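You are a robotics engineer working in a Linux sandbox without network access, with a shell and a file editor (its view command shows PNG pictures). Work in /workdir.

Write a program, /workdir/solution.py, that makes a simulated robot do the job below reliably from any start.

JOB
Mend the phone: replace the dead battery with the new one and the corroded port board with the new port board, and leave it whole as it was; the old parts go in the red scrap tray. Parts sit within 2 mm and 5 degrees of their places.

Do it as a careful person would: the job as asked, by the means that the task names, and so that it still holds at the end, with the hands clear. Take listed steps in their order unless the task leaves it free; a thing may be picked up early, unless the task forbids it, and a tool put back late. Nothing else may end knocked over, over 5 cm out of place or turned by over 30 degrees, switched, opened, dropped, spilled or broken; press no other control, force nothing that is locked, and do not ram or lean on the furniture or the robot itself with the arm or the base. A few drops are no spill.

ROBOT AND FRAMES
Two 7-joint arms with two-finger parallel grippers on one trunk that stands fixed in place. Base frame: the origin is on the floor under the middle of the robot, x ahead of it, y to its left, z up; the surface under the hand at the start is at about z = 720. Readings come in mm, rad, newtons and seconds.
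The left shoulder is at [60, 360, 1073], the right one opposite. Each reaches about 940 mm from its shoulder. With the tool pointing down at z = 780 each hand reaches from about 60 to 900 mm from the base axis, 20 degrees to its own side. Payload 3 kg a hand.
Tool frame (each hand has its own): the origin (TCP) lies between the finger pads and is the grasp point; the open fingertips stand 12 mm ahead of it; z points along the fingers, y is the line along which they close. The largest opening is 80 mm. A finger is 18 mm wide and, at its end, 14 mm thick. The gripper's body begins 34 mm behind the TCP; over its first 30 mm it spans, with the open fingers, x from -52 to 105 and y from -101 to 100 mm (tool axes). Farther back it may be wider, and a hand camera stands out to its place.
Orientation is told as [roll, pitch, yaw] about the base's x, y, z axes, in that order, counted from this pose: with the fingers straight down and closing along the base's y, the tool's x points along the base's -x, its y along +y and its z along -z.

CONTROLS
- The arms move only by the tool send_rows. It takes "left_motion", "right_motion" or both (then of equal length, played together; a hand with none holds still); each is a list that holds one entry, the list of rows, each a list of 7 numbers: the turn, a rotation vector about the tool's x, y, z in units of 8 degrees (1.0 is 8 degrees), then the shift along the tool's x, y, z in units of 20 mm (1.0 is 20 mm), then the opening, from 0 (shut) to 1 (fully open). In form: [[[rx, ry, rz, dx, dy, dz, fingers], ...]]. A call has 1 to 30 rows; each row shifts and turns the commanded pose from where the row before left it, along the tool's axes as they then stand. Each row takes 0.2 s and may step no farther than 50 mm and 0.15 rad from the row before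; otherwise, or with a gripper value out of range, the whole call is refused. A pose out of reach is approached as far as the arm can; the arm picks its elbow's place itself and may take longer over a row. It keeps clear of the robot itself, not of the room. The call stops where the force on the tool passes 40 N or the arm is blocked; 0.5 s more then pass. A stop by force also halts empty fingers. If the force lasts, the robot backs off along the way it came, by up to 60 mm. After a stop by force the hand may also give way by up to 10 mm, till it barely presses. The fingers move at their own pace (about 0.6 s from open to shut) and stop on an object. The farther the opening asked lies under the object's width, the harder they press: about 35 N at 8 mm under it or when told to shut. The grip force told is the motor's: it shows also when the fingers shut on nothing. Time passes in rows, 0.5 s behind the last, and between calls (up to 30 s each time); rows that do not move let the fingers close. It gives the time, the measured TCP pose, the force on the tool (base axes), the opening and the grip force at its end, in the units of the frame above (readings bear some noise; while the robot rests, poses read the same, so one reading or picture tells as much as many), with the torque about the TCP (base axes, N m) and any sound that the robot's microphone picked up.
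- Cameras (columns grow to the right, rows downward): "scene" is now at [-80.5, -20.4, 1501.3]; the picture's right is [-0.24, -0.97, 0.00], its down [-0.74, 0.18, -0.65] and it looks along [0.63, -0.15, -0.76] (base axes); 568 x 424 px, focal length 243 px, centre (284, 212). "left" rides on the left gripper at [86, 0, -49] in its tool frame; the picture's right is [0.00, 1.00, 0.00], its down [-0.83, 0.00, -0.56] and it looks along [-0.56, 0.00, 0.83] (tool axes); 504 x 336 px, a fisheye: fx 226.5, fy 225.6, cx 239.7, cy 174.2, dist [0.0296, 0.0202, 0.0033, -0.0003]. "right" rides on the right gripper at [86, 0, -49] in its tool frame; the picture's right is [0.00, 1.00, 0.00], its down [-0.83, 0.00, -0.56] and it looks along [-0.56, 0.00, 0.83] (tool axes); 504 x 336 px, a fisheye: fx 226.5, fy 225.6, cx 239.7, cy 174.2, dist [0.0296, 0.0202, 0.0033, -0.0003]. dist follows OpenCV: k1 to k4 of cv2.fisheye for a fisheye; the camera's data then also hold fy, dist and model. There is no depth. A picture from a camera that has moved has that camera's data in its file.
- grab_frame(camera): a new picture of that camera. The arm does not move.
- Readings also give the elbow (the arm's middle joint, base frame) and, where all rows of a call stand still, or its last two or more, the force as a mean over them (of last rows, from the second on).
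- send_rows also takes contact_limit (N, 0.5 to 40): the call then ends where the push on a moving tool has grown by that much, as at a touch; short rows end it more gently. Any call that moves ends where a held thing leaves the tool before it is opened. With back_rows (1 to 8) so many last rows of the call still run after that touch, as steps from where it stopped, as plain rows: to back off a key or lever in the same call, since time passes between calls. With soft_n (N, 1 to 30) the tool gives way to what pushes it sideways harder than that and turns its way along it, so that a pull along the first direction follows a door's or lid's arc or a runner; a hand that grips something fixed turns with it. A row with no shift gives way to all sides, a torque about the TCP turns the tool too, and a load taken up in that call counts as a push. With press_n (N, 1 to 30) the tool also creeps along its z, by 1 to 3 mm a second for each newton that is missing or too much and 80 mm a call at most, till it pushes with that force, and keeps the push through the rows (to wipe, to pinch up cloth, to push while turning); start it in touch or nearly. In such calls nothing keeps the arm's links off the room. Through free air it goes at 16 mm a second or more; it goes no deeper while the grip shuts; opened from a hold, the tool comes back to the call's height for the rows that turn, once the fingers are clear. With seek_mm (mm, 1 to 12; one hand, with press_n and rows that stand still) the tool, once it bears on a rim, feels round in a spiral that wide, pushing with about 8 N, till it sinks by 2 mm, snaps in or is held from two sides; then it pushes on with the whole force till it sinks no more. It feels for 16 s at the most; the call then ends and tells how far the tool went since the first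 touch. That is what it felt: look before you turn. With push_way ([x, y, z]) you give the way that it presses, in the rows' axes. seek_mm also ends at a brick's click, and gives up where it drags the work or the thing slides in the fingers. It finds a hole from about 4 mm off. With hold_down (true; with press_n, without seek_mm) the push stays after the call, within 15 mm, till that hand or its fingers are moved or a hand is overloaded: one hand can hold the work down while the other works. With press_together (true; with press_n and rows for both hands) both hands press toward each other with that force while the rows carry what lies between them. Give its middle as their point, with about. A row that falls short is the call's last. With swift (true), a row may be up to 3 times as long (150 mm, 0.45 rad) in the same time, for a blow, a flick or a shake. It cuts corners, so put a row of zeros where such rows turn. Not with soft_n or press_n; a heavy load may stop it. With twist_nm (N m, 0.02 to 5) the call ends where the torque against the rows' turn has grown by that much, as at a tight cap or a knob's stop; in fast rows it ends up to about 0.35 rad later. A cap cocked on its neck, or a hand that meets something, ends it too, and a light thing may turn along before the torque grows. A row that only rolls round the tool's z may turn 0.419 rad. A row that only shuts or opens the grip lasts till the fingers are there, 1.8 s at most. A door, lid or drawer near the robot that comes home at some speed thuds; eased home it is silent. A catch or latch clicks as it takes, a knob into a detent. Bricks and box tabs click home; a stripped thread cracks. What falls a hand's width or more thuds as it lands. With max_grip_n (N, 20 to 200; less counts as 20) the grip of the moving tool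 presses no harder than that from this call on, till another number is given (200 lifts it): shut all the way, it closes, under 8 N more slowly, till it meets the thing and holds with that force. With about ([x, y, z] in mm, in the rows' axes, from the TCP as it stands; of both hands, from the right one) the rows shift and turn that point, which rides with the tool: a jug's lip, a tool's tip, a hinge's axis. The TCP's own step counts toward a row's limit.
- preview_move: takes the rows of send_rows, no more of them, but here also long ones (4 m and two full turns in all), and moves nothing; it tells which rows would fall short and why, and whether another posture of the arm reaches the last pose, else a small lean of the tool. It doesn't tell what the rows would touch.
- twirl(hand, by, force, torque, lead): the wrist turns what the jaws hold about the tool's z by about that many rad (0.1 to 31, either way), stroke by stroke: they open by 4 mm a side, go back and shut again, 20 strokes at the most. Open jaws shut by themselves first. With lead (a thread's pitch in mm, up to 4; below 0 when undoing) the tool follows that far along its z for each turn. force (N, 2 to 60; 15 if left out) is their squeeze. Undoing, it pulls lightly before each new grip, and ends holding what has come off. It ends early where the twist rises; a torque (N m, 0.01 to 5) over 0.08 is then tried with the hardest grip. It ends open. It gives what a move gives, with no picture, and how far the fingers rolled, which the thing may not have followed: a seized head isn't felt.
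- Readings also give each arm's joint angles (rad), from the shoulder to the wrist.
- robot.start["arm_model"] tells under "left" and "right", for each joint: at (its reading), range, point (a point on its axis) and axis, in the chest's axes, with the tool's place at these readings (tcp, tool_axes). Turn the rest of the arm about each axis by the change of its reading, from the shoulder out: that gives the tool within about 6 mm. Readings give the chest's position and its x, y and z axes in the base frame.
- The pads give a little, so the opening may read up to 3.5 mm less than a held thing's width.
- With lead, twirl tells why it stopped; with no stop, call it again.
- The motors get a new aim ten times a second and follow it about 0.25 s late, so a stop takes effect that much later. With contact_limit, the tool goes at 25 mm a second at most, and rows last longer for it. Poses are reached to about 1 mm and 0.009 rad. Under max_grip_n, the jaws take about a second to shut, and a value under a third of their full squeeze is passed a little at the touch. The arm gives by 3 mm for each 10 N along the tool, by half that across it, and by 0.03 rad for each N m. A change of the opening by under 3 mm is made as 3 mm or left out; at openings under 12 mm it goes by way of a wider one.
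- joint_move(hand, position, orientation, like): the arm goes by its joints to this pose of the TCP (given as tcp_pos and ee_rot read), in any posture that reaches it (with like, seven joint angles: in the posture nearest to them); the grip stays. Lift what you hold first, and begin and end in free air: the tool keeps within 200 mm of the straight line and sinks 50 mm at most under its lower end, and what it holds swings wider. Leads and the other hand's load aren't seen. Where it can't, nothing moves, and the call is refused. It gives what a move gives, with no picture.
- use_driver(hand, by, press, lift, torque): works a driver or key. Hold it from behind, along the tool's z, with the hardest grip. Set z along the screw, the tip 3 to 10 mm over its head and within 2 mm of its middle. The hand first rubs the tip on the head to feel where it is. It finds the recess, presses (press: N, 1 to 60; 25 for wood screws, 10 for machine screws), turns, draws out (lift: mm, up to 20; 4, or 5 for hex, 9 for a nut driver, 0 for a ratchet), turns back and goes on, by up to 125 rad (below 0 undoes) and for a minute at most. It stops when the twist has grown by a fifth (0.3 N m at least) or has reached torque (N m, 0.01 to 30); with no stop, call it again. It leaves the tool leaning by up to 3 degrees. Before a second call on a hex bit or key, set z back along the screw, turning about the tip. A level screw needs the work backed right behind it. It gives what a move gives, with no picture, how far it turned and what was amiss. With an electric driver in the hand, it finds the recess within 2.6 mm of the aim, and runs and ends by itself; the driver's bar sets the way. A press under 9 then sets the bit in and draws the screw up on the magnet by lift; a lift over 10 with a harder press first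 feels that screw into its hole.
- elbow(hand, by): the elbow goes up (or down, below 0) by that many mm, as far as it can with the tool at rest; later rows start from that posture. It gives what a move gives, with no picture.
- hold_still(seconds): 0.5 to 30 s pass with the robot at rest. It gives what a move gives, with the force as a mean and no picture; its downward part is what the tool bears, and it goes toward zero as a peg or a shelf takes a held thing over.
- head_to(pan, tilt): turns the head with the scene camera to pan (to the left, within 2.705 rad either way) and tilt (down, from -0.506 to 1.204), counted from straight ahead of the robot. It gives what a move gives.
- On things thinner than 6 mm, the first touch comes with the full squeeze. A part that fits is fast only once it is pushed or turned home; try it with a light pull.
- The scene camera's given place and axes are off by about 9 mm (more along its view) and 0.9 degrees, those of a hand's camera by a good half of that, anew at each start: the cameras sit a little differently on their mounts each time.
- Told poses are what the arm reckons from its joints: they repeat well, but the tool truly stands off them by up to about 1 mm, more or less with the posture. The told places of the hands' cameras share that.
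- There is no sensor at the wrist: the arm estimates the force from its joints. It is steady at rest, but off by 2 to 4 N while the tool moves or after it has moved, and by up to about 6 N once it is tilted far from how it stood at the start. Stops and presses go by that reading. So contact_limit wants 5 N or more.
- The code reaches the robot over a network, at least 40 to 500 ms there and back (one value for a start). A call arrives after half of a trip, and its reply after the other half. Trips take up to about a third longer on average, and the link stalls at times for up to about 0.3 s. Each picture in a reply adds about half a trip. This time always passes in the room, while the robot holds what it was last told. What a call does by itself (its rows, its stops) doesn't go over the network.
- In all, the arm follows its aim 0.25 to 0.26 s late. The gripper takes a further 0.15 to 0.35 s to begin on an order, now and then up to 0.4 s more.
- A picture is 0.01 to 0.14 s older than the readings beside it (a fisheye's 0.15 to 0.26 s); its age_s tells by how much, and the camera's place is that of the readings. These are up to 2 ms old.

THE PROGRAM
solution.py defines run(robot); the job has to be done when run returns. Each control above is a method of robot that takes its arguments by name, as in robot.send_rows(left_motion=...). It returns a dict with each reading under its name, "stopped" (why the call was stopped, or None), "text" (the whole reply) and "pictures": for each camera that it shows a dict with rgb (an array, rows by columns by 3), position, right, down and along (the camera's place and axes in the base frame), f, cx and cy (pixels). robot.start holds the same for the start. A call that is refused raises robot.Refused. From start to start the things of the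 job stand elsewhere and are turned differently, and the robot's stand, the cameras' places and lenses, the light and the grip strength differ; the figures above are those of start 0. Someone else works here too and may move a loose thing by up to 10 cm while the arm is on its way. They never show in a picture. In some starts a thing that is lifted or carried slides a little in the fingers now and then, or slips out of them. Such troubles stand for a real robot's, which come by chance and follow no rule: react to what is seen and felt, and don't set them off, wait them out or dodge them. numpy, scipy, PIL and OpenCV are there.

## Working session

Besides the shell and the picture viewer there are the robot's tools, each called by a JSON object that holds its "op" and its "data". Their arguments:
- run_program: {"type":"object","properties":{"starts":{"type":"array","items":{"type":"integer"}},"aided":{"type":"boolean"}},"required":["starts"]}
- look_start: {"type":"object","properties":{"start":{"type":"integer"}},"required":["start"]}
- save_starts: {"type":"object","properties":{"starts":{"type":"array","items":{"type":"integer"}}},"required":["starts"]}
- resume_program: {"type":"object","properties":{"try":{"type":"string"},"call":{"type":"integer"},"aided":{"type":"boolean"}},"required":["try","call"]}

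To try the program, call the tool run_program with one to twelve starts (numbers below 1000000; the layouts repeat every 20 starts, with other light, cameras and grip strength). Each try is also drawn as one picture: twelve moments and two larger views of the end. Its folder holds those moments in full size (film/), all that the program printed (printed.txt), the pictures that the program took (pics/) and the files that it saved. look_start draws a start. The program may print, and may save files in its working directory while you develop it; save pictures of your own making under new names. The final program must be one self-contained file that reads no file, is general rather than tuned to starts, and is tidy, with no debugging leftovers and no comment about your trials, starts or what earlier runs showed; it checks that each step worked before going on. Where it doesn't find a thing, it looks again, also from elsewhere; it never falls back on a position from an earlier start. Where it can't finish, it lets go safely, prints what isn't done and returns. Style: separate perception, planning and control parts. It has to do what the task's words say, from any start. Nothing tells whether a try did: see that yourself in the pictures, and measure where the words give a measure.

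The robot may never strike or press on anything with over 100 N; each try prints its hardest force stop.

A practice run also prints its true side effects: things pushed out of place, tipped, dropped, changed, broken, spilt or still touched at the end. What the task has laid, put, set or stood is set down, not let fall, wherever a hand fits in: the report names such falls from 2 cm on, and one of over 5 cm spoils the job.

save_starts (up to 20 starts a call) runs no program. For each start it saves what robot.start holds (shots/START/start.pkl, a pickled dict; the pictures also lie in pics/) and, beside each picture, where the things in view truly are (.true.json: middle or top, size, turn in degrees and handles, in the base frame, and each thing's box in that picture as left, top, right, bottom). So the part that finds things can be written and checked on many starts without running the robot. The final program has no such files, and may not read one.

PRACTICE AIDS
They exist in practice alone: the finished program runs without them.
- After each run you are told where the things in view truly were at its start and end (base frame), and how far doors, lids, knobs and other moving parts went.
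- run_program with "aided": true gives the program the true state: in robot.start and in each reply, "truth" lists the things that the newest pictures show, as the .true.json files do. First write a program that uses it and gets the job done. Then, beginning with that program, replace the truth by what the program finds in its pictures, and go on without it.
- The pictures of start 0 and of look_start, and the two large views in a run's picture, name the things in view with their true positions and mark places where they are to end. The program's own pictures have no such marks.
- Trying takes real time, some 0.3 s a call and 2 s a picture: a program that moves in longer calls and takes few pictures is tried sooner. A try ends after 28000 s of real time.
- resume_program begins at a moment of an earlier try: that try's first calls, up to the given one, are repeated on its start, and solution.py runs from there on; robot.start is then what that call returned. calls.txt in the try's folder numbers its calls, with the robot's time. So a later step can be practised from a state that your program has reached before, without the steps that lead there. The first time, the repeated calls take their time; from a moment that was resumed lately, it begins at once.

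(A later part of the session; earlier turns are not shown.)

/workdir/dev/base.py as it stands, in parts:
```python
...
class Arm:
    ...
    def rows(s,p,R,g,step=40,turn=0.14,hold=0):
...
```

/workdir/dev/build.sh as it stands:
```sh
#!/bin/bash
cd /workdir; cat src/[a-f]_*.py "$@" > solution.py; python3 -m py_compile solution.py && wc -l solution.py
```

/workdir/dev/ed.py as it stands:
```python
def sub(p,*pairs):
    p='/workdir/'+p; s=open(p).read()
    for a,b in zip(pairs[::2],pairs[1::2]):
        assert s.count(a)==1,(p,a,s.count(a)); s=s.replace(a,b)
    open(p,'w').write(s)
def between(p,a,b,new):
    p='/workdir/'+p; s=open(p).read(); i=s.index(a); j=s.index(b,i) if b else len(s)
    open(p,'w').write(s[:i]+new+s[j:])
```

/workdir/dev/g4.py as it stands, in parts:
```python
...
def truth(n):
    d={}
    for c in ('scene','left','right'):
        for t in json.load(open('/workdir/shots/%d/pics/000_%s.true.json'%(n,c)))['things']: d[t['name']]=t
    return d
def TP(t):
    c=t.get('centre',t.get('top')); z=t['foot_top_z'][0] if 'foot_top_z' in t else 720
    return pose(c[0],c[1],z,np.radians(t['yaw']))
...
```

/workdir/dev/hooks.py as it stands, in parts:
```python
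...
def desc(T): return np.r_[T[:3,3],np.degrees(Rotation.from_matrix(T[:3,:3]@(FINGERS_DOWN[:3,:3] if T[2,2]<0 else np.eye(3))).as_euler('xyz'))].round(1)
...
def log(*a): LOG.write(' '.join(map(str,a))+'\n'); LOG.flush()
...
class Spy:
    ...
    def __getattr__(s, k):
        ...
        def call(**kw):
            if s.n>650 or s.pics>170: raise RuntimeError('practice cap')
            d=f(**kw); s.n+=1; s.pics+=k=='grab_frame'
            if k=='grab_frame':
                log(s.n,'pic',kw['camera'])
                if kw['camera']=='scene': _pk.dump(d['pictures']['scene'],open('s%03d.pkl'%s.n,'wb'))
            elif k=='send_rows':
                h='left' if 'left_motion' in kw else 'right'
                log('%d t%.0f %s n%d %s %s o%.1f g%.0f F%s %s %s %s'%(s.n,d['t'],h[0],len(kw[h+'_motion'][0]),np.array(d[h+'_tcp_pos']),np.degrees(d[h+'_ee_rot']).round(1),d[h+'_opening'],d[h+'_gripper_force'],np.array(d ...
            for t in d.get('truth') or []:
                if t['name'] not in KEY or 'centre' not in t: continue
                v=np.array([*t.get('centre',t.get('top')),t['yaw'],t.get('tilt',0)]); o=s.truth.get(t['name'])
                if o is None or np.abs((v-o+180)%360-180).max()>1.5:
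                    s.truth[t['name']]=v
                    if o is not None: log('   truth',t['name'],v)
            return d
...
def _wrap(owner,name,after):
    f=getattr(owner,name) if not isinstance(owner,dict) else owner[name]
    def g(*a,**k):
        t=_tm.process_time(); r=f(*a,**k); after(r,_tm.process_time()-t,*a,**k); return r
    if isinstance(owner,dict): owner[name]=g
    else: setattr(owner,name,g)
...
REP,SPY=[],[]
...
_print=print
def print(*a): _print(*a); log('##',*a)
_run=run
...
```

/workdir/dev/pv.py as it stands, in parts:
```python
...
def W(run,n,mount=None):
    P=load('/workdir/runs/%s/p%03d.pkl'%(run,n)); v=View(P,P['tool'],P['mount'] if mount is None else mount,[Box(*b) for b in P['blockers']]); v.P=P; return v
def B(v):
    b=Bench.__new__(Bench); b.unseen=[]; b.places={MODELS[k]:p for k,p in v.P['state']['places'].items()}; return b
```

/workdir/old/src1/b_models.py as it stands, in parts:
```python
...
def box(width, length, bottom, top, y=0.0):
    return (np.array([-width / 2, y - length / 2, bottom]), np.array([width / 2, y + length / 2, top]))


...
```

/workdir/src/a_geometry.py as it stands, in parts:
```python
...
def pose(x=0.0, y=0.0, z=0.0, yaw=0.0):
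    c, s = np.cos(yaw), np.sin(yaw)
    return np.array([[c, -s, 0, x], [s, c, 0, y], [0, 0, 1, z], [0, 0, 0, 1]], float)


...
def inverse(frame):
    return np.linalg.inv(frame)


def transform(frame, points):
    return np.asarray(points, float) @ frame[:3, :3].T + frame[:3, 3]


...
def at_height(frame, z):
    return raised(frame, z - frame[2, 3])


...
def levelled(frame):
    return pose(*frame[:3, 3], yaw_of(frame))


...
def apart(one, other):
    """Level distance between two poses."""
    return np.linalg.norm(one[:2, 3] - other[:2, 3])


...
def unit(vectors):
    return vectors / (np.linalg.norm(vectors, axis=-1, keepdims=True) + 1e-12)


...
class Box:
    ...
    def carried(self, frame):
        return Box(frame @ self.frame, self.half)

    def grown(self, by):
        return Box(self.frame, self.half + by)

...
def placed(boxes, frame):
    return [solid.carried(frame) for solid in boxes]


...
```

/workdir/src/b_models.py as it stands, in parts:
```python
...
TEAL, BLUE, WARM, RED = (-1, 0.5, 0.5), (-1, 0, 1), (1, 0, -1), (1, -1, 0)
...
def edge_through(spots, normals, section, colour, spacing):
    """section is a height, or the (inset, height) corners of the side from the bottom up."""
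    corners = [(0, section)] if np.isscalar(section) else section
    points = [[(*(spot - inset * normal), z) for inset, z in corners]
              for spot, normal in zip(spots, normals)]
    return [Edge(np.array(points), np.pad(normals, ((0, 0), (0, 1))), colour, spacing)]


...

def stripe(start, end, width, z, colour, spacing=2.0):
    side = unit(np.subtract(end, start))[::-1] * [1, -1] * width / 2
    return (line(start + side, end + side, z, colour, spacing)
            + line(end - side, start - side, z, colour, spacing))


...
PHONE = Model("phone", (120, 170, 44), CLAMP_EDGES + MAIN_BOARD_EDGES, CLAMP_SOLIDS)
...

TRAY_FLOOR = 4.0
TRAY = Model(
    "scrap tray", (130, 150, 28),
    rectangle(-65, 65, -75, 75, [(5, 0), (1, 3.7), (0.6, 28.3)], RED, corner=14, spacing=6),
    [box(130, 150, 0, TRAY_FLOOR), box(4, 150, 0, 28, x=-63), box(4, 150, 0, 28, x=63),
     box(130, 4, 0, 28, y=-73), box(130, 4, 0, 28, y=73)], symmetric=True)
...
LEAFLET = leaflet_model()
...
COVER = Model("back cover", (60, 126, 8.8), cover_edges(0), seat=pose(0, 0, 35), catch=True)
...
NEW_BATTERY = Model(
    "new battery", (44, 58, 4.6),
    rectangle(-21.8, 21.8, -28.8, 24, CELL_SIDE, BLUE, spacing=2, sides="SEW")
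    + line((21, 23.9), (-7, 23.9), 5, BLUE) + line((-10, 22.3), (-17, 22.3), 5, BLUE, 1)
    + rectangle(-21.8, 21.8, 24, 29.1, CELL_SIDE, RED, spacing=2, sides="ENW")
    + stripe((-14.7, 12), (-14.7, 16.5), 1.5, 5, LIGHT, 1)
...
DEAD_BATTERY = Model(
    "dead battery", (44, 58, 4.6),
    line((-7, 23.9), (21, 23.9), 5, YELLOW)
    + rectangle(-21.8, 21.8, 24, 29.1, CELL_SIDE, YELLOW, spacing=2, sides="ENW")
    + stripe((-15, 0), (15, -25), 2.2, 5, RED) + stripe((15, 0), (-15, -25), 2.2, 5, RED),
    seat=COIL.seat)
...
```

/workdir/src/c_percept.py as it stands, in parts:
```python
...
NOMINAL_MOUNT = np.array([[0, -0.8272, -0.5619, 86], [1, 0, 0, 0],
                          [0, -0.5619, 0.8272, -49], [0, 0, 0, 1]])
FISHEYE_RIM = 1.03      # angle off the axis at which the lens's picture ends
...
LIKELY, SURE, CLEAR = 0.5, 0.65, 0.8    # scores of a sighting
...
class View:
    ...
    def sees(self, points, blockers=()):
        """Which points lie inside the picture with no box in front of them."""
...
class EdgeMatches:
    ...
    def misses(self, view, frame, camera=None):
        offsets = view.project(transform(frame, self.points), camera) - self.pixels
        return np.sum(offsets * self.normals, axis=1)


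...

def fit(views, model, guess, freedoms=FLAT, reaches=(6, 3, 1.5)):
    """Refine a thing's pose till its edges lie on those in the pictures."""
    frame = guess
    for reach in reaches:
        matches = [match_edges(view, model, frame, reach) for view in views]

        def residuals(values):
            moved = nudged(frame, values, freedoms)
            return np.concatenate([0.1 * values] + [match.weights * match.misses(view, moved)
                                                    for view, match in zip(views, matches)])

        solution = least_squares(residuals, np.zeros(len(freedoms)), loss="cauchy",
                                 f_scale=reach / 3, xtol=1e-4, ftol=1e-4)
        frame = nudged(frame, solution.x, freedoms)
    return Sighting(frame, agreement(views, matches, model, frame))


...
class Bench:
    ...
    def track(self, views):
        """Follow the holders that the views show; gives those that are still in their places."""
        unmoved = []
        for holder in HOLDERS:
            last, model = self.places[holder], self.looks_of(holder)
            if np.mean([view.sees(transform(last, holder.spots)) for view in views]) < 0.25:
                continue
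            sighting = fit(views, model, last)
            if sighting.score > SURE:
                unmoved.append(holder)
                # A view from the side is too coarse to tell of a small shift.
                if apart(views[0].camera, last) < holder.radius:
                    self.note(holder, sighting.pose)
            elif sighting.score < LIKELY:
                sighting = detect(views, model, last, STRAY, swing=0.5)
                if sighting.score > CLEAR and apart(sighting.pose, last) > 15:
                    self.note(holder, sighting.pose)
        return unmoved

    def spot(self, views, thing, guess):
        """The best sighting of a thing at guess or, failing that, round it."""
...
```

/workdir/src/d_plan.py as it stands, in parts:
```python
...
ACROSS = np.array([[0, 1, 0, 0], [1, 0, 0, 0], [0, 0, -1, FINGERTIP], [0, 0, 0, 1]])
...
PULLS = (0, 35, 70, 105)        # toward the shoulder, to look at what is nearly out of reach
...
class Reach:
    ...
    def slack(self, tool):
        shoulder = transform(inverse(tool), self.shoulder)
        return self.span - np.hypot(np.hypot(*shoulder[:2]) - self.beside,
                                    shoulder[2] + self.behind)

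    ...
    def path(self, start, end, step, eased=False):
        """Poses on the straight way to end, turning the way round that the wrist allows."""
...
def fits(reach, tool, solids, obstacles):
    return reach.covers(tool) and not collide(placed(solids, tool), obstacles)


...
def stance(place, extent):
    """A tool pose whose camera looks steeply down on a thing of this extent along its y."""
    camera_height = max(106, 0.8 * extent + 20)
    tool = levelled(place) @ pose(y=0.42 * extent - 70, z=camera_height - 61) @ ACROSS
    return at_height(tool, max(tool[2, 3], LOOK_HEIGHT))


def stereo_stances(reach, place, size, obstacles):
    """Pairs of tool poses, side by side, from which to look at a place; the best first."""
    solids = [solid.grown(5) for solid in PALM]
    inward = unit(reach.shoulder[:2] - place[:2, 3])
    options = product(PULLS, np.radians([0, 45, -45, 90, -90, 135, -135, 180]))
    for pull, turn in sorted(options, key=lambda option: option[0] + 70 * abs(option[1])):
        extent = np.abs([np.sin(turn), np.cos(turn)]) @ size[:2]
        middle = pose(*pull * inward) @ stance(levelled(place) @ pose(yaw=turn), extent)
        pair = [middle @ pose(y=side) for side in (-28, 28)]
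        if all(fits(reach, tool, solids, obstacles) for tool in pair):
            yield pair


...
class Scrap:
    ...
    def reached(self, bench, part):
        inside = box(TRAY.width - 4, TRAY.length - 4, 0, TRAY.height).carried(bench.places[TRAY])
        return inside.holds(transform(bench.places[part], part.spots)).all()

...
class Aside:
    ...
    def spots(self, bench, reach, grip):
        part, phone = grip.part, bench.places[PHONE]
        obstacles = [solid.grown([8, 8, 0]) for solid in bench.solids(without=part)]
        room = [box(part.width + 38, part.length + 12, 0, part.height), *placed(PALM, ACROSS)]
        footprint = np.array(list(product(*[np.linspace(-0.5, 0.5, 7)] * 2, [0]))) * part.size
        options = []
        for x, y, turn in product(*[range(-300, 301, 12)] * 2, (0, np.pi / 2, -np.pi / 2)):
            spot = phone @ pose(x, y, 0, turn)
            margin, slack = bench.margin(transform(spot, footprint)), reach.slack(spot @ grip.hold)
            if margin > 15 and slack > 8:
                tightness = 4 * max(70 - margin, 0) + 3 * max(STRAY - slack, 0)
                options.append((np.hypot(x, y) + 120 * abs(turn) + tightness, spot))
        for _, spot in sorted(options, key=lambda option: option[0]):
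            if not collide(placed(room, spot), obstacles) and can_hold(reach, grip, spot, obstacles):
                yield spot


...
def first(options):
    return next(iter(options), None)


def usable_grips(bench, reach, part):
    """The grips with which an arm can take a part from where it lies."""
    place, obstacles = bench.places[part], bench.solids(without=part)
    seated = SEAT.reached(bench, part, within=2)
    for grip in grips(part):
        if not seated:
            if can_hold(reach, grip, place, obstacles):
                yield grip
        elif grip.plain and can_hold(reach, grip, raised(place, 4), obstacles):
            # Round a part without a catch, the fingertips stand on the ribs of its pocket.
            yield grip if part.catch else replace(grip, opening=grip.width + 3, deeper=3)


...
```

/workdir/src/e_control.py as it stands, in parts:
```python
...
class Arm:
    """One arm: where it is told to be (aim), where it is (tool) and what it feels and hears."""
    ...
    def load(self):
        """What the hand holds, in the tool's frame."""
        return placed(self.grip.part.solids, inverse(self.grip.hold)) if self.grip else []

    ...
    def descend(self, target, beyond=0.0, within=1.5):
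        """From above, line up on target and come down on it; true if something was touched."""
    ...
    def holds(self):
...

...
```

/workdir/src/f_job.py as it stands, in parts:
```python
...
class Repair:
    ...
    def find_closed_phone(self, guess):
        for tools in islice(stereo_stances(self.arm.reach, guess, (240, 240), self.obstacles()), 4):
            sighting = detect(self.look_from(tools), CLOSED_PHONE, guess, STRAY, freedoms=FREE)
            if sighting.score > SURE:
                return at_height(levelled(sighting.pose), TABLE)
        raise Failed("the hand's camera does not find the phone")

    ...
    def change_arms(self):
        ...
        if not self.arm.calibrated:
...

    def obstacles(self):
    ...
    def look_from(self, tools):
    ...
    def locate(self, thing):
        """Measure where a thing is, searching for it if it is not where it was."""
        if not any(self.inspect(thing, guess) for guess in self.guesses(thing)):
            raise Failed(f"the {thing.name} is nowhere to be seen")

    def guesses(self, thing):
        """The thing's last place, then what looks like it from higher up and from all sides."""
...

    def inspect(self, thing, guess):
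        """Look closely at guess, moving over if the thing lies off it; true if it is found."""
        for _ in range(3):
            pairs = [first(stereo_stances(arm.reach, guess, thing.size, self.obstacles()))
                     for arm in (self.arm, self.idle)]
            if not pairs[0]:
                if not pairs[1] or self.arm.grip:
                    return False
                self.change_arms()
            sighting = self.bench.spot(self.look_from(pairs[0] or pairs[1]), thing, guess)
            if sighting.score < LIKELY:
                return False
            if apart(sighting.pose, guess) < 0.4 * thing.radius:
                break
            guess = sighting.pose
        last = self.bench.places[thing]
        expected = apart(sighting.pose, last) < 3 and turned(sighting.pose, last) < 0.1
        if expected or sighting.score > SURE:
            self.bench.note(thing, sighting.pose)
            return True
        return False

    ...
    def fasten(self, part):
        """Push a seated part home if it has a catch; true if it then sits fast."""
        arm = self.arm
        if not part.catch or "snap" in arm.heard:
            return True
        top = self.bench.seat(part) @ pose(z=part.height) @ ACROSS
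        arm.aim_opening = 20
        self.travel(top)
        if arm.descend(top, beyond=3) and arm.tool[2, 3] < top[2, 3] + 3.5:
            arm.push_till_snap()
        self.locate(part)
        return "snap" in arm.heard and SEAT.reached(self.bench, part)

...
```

```bash
cd /workdir && cat > /tmp/e.py <<'E'
import sys; sys.path.insert(0,'/workdir/dev')
from ed import *
sub('src/b_models.py','def stripe(','''def rounded_corners(x, y, radius, section, colour):
    """The four corners of an outline that spans from -x to x and from -y to y."""
    angles = np.radians([angle for angle in np.arange(0, 360, 22.5) if angle % 90])
    normals = np.column_stack([np.cos(angles), np.sin(angles)])
    spots = np.sign(normals) * [x - radius, y - radius] + radius * normals
    return edge_through(spots, normals, section, colour, 0.4 * radius)


def stripe(''','TRAY_FLOOR = 4.0\n','TRAY_FLOOR, TRAY_SIDE = 4.0, [(5, 0), (1, 3.7), (0.6, 28.3)]\n',
'''[(5, 0), (1, 3.7), (0.6, 28.3)], RED, corner=14, spacing=6),''','''TRAY_SIDE, RED, corner=14, spacing=6)
    + rounded_corners(65, 75, 12.3, TRAY_SIDE, RED),''')
sub('src/c_percept.py','reaches=(6, 3, 1.5)):','reaches=(6, 3, 1.5), damping=0.1):',
'''            return np.concatenate([0.1 * values] + [match.weights * match.misses(view, moved)
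                                                    for view, match in zip(views, matches)])''',
'''            return np.concatenate([damping * values] + [match.weights * match.misses(view, moved)
                                                        for view, match in zip(views, matches)])''',
'sighting = fit(views, model, last)\n','sighting = fit(views, model, last, damping=0.5)\n')
P='src/d_plan.py'
sub(P,'def stereo_stances','''def in_sight(tool, points):
    """Whether points lie well inside the picture of the hand's camera."""
    rays = unit(transform(inverse(tool @ NOMINAL_MOUNT), points))
    return np.all((rays[:, 2] > np.cos(FISHEYE_RIM)) & (np.abs(rays[:, 1]) < 0.62))


def footprint(size):
    """Points spread over the underside of a thing."""
    return np.array(list(product(*[np.linspace(-0.5, 0.5, 7)] * 2, [0]))) * size


def stereo_stances''','''    inward = unit(reach.shoulder[:2] - place[:2, 3])
    options = product(PULLS''','''    inward, outline = unit(reach.shoulder[:2] - place[:2, 3]), transform(place, footprint(size))
    options = product(PULLS''','''        middle = pose(*pull * inward) @ stance(''','''        middle = pose(*pull * inward, pull / 2) @ stance(''',
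'if all(fits(reach, tool, solids, obstacles) for tool in pair):','if all(fits(reach, tool, solids, obstacles) and in_sight(tool, outline) for tool in pair):',
'''        footprint = np.array(list(product(*[np.linspace(-0.5, 0.5, 7)] * 2, [0]))) * part.size
        options = []
''','''        underside, options = footprint(part.size), []
''','transform(spot, footprint)','transform(spot, underside)',
'''        inside = box(TRAY.width - 4, TRAY.length - 4, 0, TRAY.height).carried(bench.places[TRAY])
        return inside.holds(transform(bench.places[part], part.spots)).all()''',
'''        inside = box(TRAY.width - 2, TRAY.length - 2, 1, TRAY.height).carried(bench.places[TRAY])
        return inside.holds(transform(bench.places[part], footprint(part.size))).all()''','deeper=3)','deeper=5)')
P='src/f_job.py'
sub(P,'(240, 240), self','(240, 240, 0), self','arm.descend(top, beyond=3)','arm.descend(top, beyond=7)',
'''        if not any(self.inspect(thing, guess) for guess in self.guesses(thing)):
''','''        if not any(self.inspect(thing, guess, choice % 4)
                   for choice, guess in enumerate(self.guesses(thing))):
''','def inspect(self, thing, guess):','def inspect(self, thing, guess, choice):')
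between(P,'            pairs = [first(','            if sighting.score < LIKELY:\n                return False','''            over = levelled(guess) @ ACROSS
            if not self.arm.grip and self.arm.reach.slack(over) < min(0, self.idle.reach.slack(over)):
                self.change_arms()
            pairs = stereo_stances(self.arm.reach, guess, thing.size, self.obstacles())
            pairs = list(islice(pairs, choice + 1))
            if not pairs:
                return False
            sighting = self.bench.spot(self.look_from(pairs[-1]), thing, guess)
''')
E
python3 /tmp/e.py && dev/build.sh dev/hooks.py; cd dev; cat > i5.py <<'E'
from pv import *
from g4 import truth,TP
out=[]
for r in sorted(glob.glob('/workdir/runs/01[56]_start*')):
    r=r.split('/')[-1]
    fs=sorted(glob.glob('/workdir/runs/%s/p*.pkl'%r)); T=B(W(r,int(fs[10][-7:-4]))).places[TRAY]
    for f in fs[10:34]:
        v=W(r,int(f[-7:-4]))
        if apart(v.camera,T)<TRAY.radius and v.sees(transform(T,TRAY.spots)).mean()>.25:
            s=fit([v],TRAY,T,damping=.5); out.append((s.score,apart(s.pose,T)))
            if s.score<.7 or apart(s.pose,T)>2: print(r,f[-7:-4],round(s.score,2),desc(inverse(T)@s.pose))
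print(len(out),np.percentile(out,[0,10,50,90,100],axis=0).T)
for n in range(20):
    d=truth(n); st=load('/workdir/shots/%d/start.pkl'%n)
    class R: start=st
    arms=[Arm(R,'right'),Arm(R,'left')]; o=str(n)
    ob=[s.grown(15) for s in placed(LEAFLET.solids,at_height(TP(d['leaflet']),720)@pose(y=-96.5))] if 'leaflet' in d else []
    for k,size,z in (('back cover',(240,240,0),720),('back cover',PHONE.size,720),('back cover',COVER.size,755),('red scrap tray',TRAY.size,720),('red scrap tray',DEAD_BATTERY.size,724),('new battery',NEW_BATTERY.size,730)):
        P=at_height(TP(d[k]),z); a=max(arms,key=lambda a:a.reach.slack(P@ACROSS))
        o+=' %d'%len(list(stereo_stances(a.reach,P,size,ob)))
    print(o,end=' | ')
E
python3 i5.py
```

```text
1447 solution.py
015_start10 126 0.99 [-5.35 -2.16  0.    0.    0.    0.02]
015_start14 124 1.0 [-4.15 -1.23  0.    0.    0.   -0.2 ]
015_start3 096 0.67 [-0.89  0.39  0.    0.    0.   -0.01]
015_start5 131 1.0 [-6.22 -1.02  0.    0.    0.    0.38]
015_start5 133 0.58 [ 0.11 -1.41  0.    0.    0.    0.46]
118 [[0.58 0.85 1.   1.   1.  ]
 [0.05 0.29 0.9  1.41 6.3 ]]
0 19 20 21 14 16 21 | 1 18 19 19 22 18 14 | 2 21 21 21 13 11 21 | 3 21 21 21 18 15 16 | 4 19 19 19 18 23 18 | 5 19 19 19 9 5 22 | 6 21 21 21 18 19 22 | 7 18 19 21 16 12 19 | 8 19 20 21 10 8 17 | 9 21 21 21 18 15 21 | 10 18 19 19 13 8 21 | 11 19 19 19 18 16 22 | 12 21 21 21 18 19 18 | 13 21 21 21 18 19 21 | 14 19 20 21 14 11 20 | 15 21 21 21 18 18 21 | 16 18 19 19 22 22 20 | 17 19 19 19 18 23 23 | 18 21 21 21 18 19 21 | 19 19 19 19 18 19 23 | 
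```

```bash
cd /workdir && cat > dev/stress.py <<'E'

# ---- practice only: drop the load at random
_rng=[None]; _dropped=set()
_getattr=Spy.__getattr__
def _ga(s,k):
    f=_getattr(s,k)
    if k!='send_rows': return f
    def call(**kw):
        if _rng[0] is None: _rng[0]=np.random.default_rng(int(s.start['pictures']['scene']['rgb'].sum()))
        rng=_rng[0]; g=REP[0].arm.grip; h=[x for x in kw if x.endswith('_motion')][0]; rows=kw[h][0]
        far=np.abs(np.array(rows)[:,3:5]).sum()*20>60
        if g and far and 'contact_limit' not in kw and STEP[0] not in _dropped:
            _dropped.add(STEP[0])
            if rng.random()<0.6:
                i=int(rng.integers(0,max(1,len(rows)-2))); rows=[list(r) for r in rows[:i+4]]
                for r in rows[i:]: r[6]=(g.width+6)/80
                log('   DROP',g.part.name); f(**{h:[rows]}); d=f(**{h:[[[0]*6+[(g.width-12)/80]]*3]})
                d['stopped']='stopped: dropped'; return d
        return f(**kw)
    return call
Spy.__getattr__=_ga
STEP=[0]
_wrap(Repair,'bring',lambda *a:STEP.__setitem__(0,STEP[0]+1))
E
sed -i 's/s.n>650 or s.pics>170/s.n>900 or s.pics>260/; s/^def print(\*a): _print(\*a); log/def print(*a): a[0][:4] in ("Done","Tryi","Sear") or _print(*a); log/' dev/hooks.py; dev/build.sh dev/hooks.py dev/stress.py; rm -f runs/013_*/p*.pkl
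```

```text
1470 solution.py
```

{"op": "run_program", "data": {"starts": [200,202,203,204,205,207,209,210,211,214,216,219], "aided": true}}

```text
start 200: the program ran to its end; ended at 832 s after 424 calls; force stops 0; side effects: none; picture: runs/017_start200/film.png
truly, at the start (base frame, mm): new port board middle [411.0, -92.0, 732.0], turned -160.0 degrees; new battery middle [452.0, -166.0, 732.0], turned -145.0 degrees; back cover middle [610.0, -18.0, 759.0], turned -180.0 degrees; red scrap tray top [805.0, -143.0, 724.0], turned -180.0 degrees; leaflet middle [648.0, -401.0, 853.0], turned -180.0 degrees; new parts mat middle [435.0, -136.0, 725.0], turned -151.0 degrees; clamped phone middle [610.0, -27.0, 740.0], turned -180.0 degrees
truly, at the end (base frame, mm): new port board middle [610.0, 31.0, 757.0], turned 180.0 degrees; new battery middle [610.0, -12.0, 758.0], turned 180.0 degrees; back cover middle [610.0, -18.0, 759.0], turned -180.0 degrees; dead battery middle [803.0, -175.0, 726.0], turned 180.0 degrees; corroded port board middle [805.0, -127.0, 726.0], turned -179.0 degrees; red scrap tray top [805.0, -143.0, 724.0], turned -180.0 degrees; leaflet middle [648.0, -401.0, 853.0], turned -180.0 degrees

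start 202: the program ran to its end; ended at 844 s after 417 calls; force stops 0; side effects: none; picture: runs/017_start202/film.png
truly, at the start (base frame, mm): new port board middle [379.0, -7.0, 732.0], turned 168.0 degrees; new battery middle [374.0, -92.0, 732.0], turned -177.0 degrees; back cover middle [560.0, -18.0, 759.0], turned -180.0 degrees; red scrap tray top [755.0, -143.0, 724.0], turned -180.0 degrees; leaflet middle [534.0, -376.0, 853.0], turned -168.0 degrees; red scrap tray middle [755.0, -143.0, 734.0], turned -180.0 degrees; clamped phone middle [560.0, -27.0, 740.0], turned -180.0 degrees; new parts mat middle [376.0, -57.0, 725.0], turned 177.0 degrees
truly, at the end (base frame, mm): new port board middle [560.0, 31.0, 757.0], turned -180.0 degrees; new battery middle [560.0, -12.0, 758.0], turned -180.0 degrees; back cover middle [560.0, -18.0, 759.0], turned 180.0 degrees; dead battery middle [752.0, -107.0, 726.0], turned -180.0 degrees; corroded port board middle [788.0, -158.0, 726.0], turned 180.0 degrees; red scrap tray top [755.0, -143.0, 724.0], turned -180.0 degrees; leaflet middle [534.0, -376.0, 853.0], turned -168.0 degrees

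start 203: the program ran to its end; ended at 133 s after 52 calls; force stops 0; side effects: none; picture: runs/017_start203/film.png
truly, at the start (base frame, mm): new port board middle [391.0, -73.0, 732.0], turned 180.0 degrees; new battery middle [405.0, -157.0, 732.0], turned -165.0 degrees; back cover middle [560.0, -18.0, 759.0], turned -180.0 degrees; red scrap tray top [755.0, -143.0, 724.0], turned -180.0 degrees; leaflet middle [619.0, -359.0, 853.0], turned 177.0 degrees; new parts mat middle [399.0, -123.0, 725.0], turned -171.0 degrees; clamped phone middle [560.0, -27.0, 740.0], turned -180.0 degrees; red scrap tray middle [755.0, -143.0, 734.0], turned -180.0 degrees
truly, at the end (base frame, mm): new port board middle [391.0, -73.0, 732.0], turned 180.0 degrees; new battery middle [405.0, -157.0, 732.0], turned -165.0 degrees; loudspeaker middle [560.0, 31.0, 759.0], turned -180.0 degrees; coil plate middle [560.0, -12.0, 759.0], turned -180.0 degrees; back cover middle [490.0, 3.0, 736.0], turned -180.0 degrees; dead battery middle [560.0, -12.0, 758.0], turned -180.0 degrees; red scrap tray top [755.0, -143.0, 724.0], turned -180.0 degrees; leaflet middle [619.0, -359.0, 853.0], turned 177.0 degrees
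Stopped: no hand can get at the back cover.
Not done: take off the back cover; take out the coil plate; take out the loudspeaker; put the dead battery in the scrap tray; put the corroded port board in the scrap tray; fit the new port board; fit the new battery; refit the loudspeaker; refit the coil plate; refit the back cover.

start 204: the program ran to its end; ended at 119 s after 52 calls; force stops 0; side effects: none; picture: runs/017_start204/film.png
truly, at the start (base frame, mm): new port board middle [408.0, -184.0, 732.0], turned 171.0 degrees; new battery middle [408.0, -269.0, 732.0], turned -174.0 degrees; back cover middle [560.0, -68.0, 759.0], turned -180.0 degrees; red scrap tray top [755.0, -193.0, 724.0], turned -180.0 degrees; new parts mat middle [408.0, -234.0, 725.0], turned -180.0 degrees; leaflet middle [663.0, -445.0, 853.0], turned -179.0 degrees; clamped phone middle [560.0, -77.0, 740.0], turned -180.0 degrees; red scrap tray middle [755.0, -193.0, 734.0], turned -180.0 degrees
truly, at the end (base frame, mm): new port board middle [408.0, -184.0, 732.0], turned 171.0 degrees; new battery middle [408.0, -269.0, 732.0], turned -174.0 degrees; loudspeaker middle [560.0, -19.0, 759.0], turned 180.0 degrees; coil plate middle [560.0, -62.0, 759.0], turned 180.0 degrees; back cover middle [492.0, -68.0, 737.0], turned -180.0 degrees; dead battery middle [560.0, -62.0, 758.0], turned 180.0 degrees; red scrap tray top [755.0, -193.0, 724.0], turned -180.0 degrees; new parts mat middle [408.0, -234.0, 725.0], turned -180.0 degrees; leaflet middle [663.0, -445.0, 853.0], turned -179.0 degrees
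Stopped: no hand can get at the back cover.
Not done: take off the back cover; take out the coil plate; take out the loudspeaker; put the dead battery in the scrap tray; put the corroded port board in the scrap tray; fit the new port board; fit the new battery; refit the loudspeaker; refit the coil plate; refit the back cover.

start 205: the program ran to its end; ended at 645 s after 323 calls; force stops 0; side effects: none; picture: runs/017_start205/film.png
truly, at the start (base frame, mm): new port board middle [507.0, -133.0, 732.0], turned 142.0 degrees; new battery middle [465.0, -207.0, 732.0], turned 157.0 degrees; back cover middle [660.0, -18.0, 759.0], turned -180.0 degrees; red scrap tray top [855.0, -143.0, 724.0], turned -180.0 degrees; clamped phone middle [660.0, -27.0, 740.0], turned -180.0 degrees; leaflet middle [764.0, -398.0, 853.0], turned 180.0 degrees; new parts mat middle [482.0, -177.0, 725.0], turned 151.0 degrees
truly, at the end (base frame, mm): new port board middle [660.0, 31.0, 757.0], turned 180.0 degrees; new battery middle [660.0, -11.0, 758.0], turned 180.0 degrees; back cover middle [660.0, -18.0, 759.0], turned -180.0 degrees; dead battery middle [828.0, -126.0, 726.0], turned 90.0 degrees; corroded port board middle [849.0, -175.0, 726.0], turned 180.0 degrees; red scrap tray top [848.0, -142.0, 724.0], turned -180.0 degrees; new parts mat middle [482.0, -177.0, 725.0], turned 151.0 degrees

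start 207: the program ran to its end; ended at 928 s after 409 calls; force stops 0; side effects: none; picture: runs/017_start207/film.png
truly, at the start (base frame, mm): new port board middle [698.0, -151.0, 732.0], turned -85.0 degrees; new battery middle [780.0, -130.0, 732.0], turned -70.0 degrees; back cover middle [718.0, 60.0, 759.0], turned -90.0 degrees; red scrap tray top [843.0, 255.0, 724.0], turned -90.0 degrees; new parts mat middle [746.0, -138.0, 725.0], turned -76.0 degrees; camera bezel middle [633.0, 460.0, 731.0], turned -78.0 degrees; camera module middle [698.0, 459.0, 734.0], turned 105.0 degrees; camera bezel middle [638.0, 552.0, 731.0], turned -108.0 degrees; dual sim holder middle [757.0, 458.0, 731.0], turned 87.0 degrees; camera bezel middle [695.0, 551.0, 731.0], turned 77.0 degrees; ribbed drying mat middle [758.0, 505.0, 725.0], turned -90.0 degrees; clamped phone middle [727.0, 60.0, 740.0], turned -90.0 degrees; red scrap tray middle [843.0, 255.0, 734.0], turned -90.0 degrees; charge port board middle [818.0, 459.0, 732.0], turned 78.0 degrees; dual sim holder middle [756.0, 552.0, 731.0], turned -92.0 degrees
truly, at the end (base frame, mm): back cover middle [718.0, 60.0, 759.0], turned -90.0 degrees; dead battery middle [812.0, 254.0, 726.0], turned -90.0 degrees; corroded port board middle [825.0, 288.0, 726.0], turned -3.0 degrees; red scrap tray top [843.0, 255.0, 724.0], turned -90.0 degrees

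start 209: the program ran to its end; ended at 795 s after 429 calls; force stops 0; side effects: none; picture: runs/017_start209/film.png
truly, at the start (base frame, mm): new port board middle [347.0, -51.0, 732.0], turned 168.0 degrees; new battery middle [342.0, -136.0, 732.0], turned -177.0 degrees; back cover middle [560.0, -18.0, 759.0], turned -180.0 degrees; red scrap tray top [755.0, -143.0, 724.0], turned -180.0 degrees; leaflet middle [531.0, -390.0, 853.0], turned -170.0 degrees; clamped phone middle [560.0, -27.0, 740.0], turned -180.0 degrees; red scrap tray middle [755.0, -143.0, 734.0], turned -180.0 degrees; new parts mat middle [344.0, -101.0, 725.0], turned 177.0 degrees
truly, at the end (base frame, mm): new port board middle [560.0, 32.0, 757.0], turned -180.0 degrees; new battery middle [559.0, -11.0, 758.0], turned -180.0 degrees; back cover middle [560.0, -18.0, 759.0], turned -180.0 degrees; dead battery middle [755.0, -111.0, 726.0], turned 179.0 degrees; corroded port board middle [770.0, -176.0, 726.0], turned 90.0 degrees; red scrap tray top [755.0, -143.0, 724.0], turned 180.0 degrees; leaflet middle [531.0, -390.0, 853.0], turned -170.0 degrees

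start 210: the program ran to its end; ended at 117 s after 48 calls; force stops 0; side effects: none; picture: runs/017_start210/film.png
truly, at the start (base frame, mm): new port board middle [459.0, -149.0, 732.0], turned -175.0 degrees; new battery middle [479.0, -232.0, 732.0], turned -160.0 degrees; back cover middle [660.0, -118.0, 759.0], turned -180.0 degrees; red scrap tray top [855.0, -243.0, 724.0], turned -180.0 degrees; new parts mat middle [471.0, -198.0, 725.0], turned -166.0 degrees; leaflet middle [723.0, -439.0, 853.0], turned 180.0 degrees; clamped phone middle [660.0, -127.0, 740.0], turned -180.0 degrees
truly, at the end (base frame, mm): new port board middle [459.0, -149.0, 732.0], turned -175.0 degrees; new battery middle [479.0, -232.0, 732.0], turned -160.0 degrees; loudspeaker middle [660.0, -69.0, 759.0], turned -180.0 degrees; coil plate middle [660.0, -112.0, 759.0], turned -180.0 degrees; back cover middle [589.0, -102.0, 736.0], turned 179.0 degrees; dead battery middle [660.0, -112.0, 758.0], turned -180.0 degrees; red scrap tray top [855.0, -243.0, 724.0], turned -180.0 degrees; new parts mat middle [471.0, -198.0, 725.0], turned -166.0 degrees
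Stopped: no hand can get at the back cover.
Not done: take off the back cover; take out the coil plate; take out the loudspeaker; put the dead battery in the scrap tray; put the corroded port board in the scrap tray; fit the new port board; fit the new battery; refit the loudspeaker; refit the coil plate; refit the back cover.

start 211: the program ran to its end; ended at 771 s after 384 calls; force stops 0; side effects: none; picture: runs/017_start211/film.png
truly, at the start (base frame, mm): new port board middle [379.0, -51.0, 732.0], turned 160.0 degrees; new battery middle [363.0, -134.0, 732.0], turned 175.0 degrees; back cover middle [560.0, -68.0, 759.0], turned -180.0 degrees; red scrap tray top [755.0, -193.0, 724.0], turned -180.0 degrees; leaflet middle [511.0, -397.0, 853.0], turned -179.0 degrees; clamped phone middle [560.0, -77.0, 740.0], turned -180.0 degrees; new parts mat middle [369.0, -100.0, 725.0], turned 169.0 degrees; red scrap tray middle [755.0, -193.0, 734.0], turned -180.0 degrees
truly, at the end (base frame, mm): new port board middle [560.0, -19.0, 757.0], turned -180.0 degrees; new battery middle [560.0, -62.0, 758.0], turned -180.0 degrees; back cover middle [560.0, -68.0, 759.0], turned -180.0 degrees; dead battery middle [755.0, -225.0, 726.0], turned 180.0 degrees; corroded port board middle [754.0, -161.0, 726.0], turned -180.0 degrees; red scrap tray top [755.0, -193.0, 724.0], turned 180.0 degrees; leaflet middle [511.0, -397.0, 853.0], turned -179.0 degrees

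start 214: the program ran to its end; ended at 304 s after 143 calls; force stops 0; side effects: none; picture: runs/017_start214/film.png
truly, at the start (base frame, mm): new port board middle [431.0, 24.0, 732.0], turned 175.0 degrees; new battery middle [436.0, -61.0, 732.0], turned -170.0 degrees; back cover middle [610.0, -18.0, 759.0], turned -180.0 degrees; red scrap tray top [805.0, -143.0, 724.0], turned -180.0 degrees; leaflet middle [572.0, -348.0, 853.0], turned 175.0 degrees; new parts mat middle [434.0, -26.0, 725.0], turned -176.0 degrees; clamped phone middle [610.0, -27.0, 740.0], turned -180.0 degrees; red scrap tray middle [805.0, -143.0, 734.0], turned -180.0 degrees
truly, at the end (base frame, mm): new port board middle [431.0, 24.0, 732.0], turned 175.0 degrees; new battery middle [436.0, -61.0, 732.0], turned -170.0 degrees; loudspeaker middle [532.0, -128.0, 723.0], turned 180.0 degrees; coil plate middle [489.0, 102.0, 723.0], turned 3.0 degrees; back cover middle [658.0, -162.0, 724.0], turned 90.0 degrees; dead battery middle [702.0, -83.0, 722.0], turned 180.0 degrees; corroded port board middle [610.0, 31.0, 757.0], turned -180.0 degrees; red scrap tray top [805.0, -143.0, 724.0], turned -180.0 degrees; leaflet middle [572.0, -348.0, 853.0], turned 175.0 degrees
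Stopped: no hand can get at the dead battery.
Not done: put the dead battery in the scrap tray; put the corroded port board in the scrap tray; fit the new port board; fit the new battery; refit the loudspeaker; refit the coil plate; refit the back cover.

start 216: the program ran to its end; ended at 122 s after 48 calls; force stops 0; side effects: none; picture: runs/017_start216/film.png
truly, at the start (base frame, mm): new port board middle [402.0, -205.0, 732.0], turned 161.0 degrees; new battery middle [388.0, -289.0, 732.0], turned 176.0 degrees; back cover middle [560.0, -118.0, 759.0], turned -180.0 degrees; red scrap tray top [755.0, -243.0, 724.0], turned -180.0 degrees; new parts mat middle [394.0, -254.0, 725.0], turned 170.0 degrees; leaflet middle [658.0, -503.0, 853.0], turned 177.0 degrees; clamped phone middle [560.0, -127.0, 740.0], turned -180.0 degrees; red scrap tray middle [755.0, -243.0, 734.0], turned -180.0 degrees
truly, at the end (base frame, mm): new port board middle [402.0, -205.0, 732.0], turned 161.0 degrees; new battery middle [388.0, -289.0, 732.0], turned 176.0 degrees; loudspeaker middle [560.0, -69.0, 759.0], turned -180.0 degrees; coil plate middle [560.0, -112.0, 759.0], turned -180.0 degrees; back cover middle [493.0, -112.0, 738.0], turned -180.0 degrees; dead battery middle [560.0, -112.0, 758.0], turned -180.0 degrees; red scrap tray top [755.0, -243.0, 724.0], turned -180.0 degrees; new parts mat middle [394.0, -254.0, 725.0], turned 170.0 degrees; leaflet middle [658.0, -503.0, 853.0], turned 177.0 degrees
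Stopped: no hand can get at the back cover.
Not done: take off the back cover; take out the coil plate; take out the loudspeaker; put the dead battery in the scrap tray; put the corroded port board in the scrap tray; fit the new port board; fit the new battery; refit the loudspeaker; refit the coil plate; refit the back cover.

start 219: the program ran to its end; ended at 738 s after 388 calls; force stops 0; side effects: none; picture: runs/017_start219/film.png
truly, at the start (base frame, mm): new port board middle [399.0, -47.0, 732.0], turned 147.0 degrees; new battery middle [364.0, -125.0, 732.0], turned 162.0 degrees; back cover middle [560.0, -68.0, 759.0], turned -180.0 degrees; red scrap tray top [755.0, -193.0, 724.0], turned -180.0 degrees; leaflet middle [543.0, -420.0, 853.0], turned -180.0 degrees; new parts mat middle [379.0, -93.0, 725.0], turned 156.0 degrees; clamped phone middle [560.0, -77.0, 740.0], turned -180.0 degrees; red scrap tray middle [755.0, -193.0, 734.0], turned -180.0 degrees
truly, at the end (base frame, mm): new port board middle [560.0, -19.0, 757.0], turned -180.0 degrees; new battery middle [560.0, -62.0, 758.0], turned -180.0 degrees; back cover middle [560.0, -68.0, 759.0], turned 180.0 degrees; dead battery middle [756.0, -161.0, 726.0], turned 180.0 degrees; corroded port board middle [756.0, -217.0, 726.0], turned 90.0 degrees; red scrap tray top [755.0, -192.0, 724.0], turned -180.0 degrees; leaflet middle [543.0, -420.0, 853.0], turned -180.0 degrees
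```

```bash
cd /workdir && ls . src dev runs | head -150 && wc -l src/*.py && cat dev/build.sh
```

```text
.:
__pycache__
dev
my
old
pics
runs
shots
solution.py
src
start0

dev:
base.py
build.sh
cal0.py
cal1.py
cal2.py
e1.py
e2.py
e3.py
e4.py
e5.py
e6.py
e7.py
ed.py
g1.py
g10.py
g11.py
g2.py
g3.py
g4.py
g5.py
g6.py
g7.py
g8.py
g9.py
h1.py
h2.py
h3.py
h4.py
h5.py
h6.py
hooks.py
i1.py
i2.py
i3.py
i4.py
i5.py
lg.sh
m0.npy
orth.py
pv.py
slides.py
stress.py
vis.py
x0.npy

runs:
010_start0
011_start0
011_start7
012_start0
012_start7
013_start1
013_start10
013_start11
013_start14
013_start18
013_start2
013_start3
013_start4
013_start5
013_start6
013_start8
013_start9
014_start15
014_start16
014_start3
015_start10
015_start12
015_start13
015_start14
015_start15
015_start16
015_start17
015_start19
015_start2
015_start27
015_start3
015_start5
016_start100
016_start101
016_start102
016_start104
016_start105
016_start106
016_start107
016_start108
016_start109
016_start111
016_start114
016_start118
017_start200
017_start202
017_start203
017_start204
017_start205
017_start207
017_start209
017_start210
017_start211
017_start214
017_start216
017_start219

src:
a_geometry.py
b_models.py
c_percept.py
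d_plan.py
e_control.py
f_job.py
  140 src/a_geometry.py
  191 src/b_models.py
  367 src/c_percept.py
  271 src/d_plan.py
  137 src/e_control.py
  274 src/f_job.py
 1380 total
#!/bin/bash
cd /workdir; cat src/[a-f]_*.py "$@" > solution.py; python3 -m py_compile solution.py && wc -l solution.py
```

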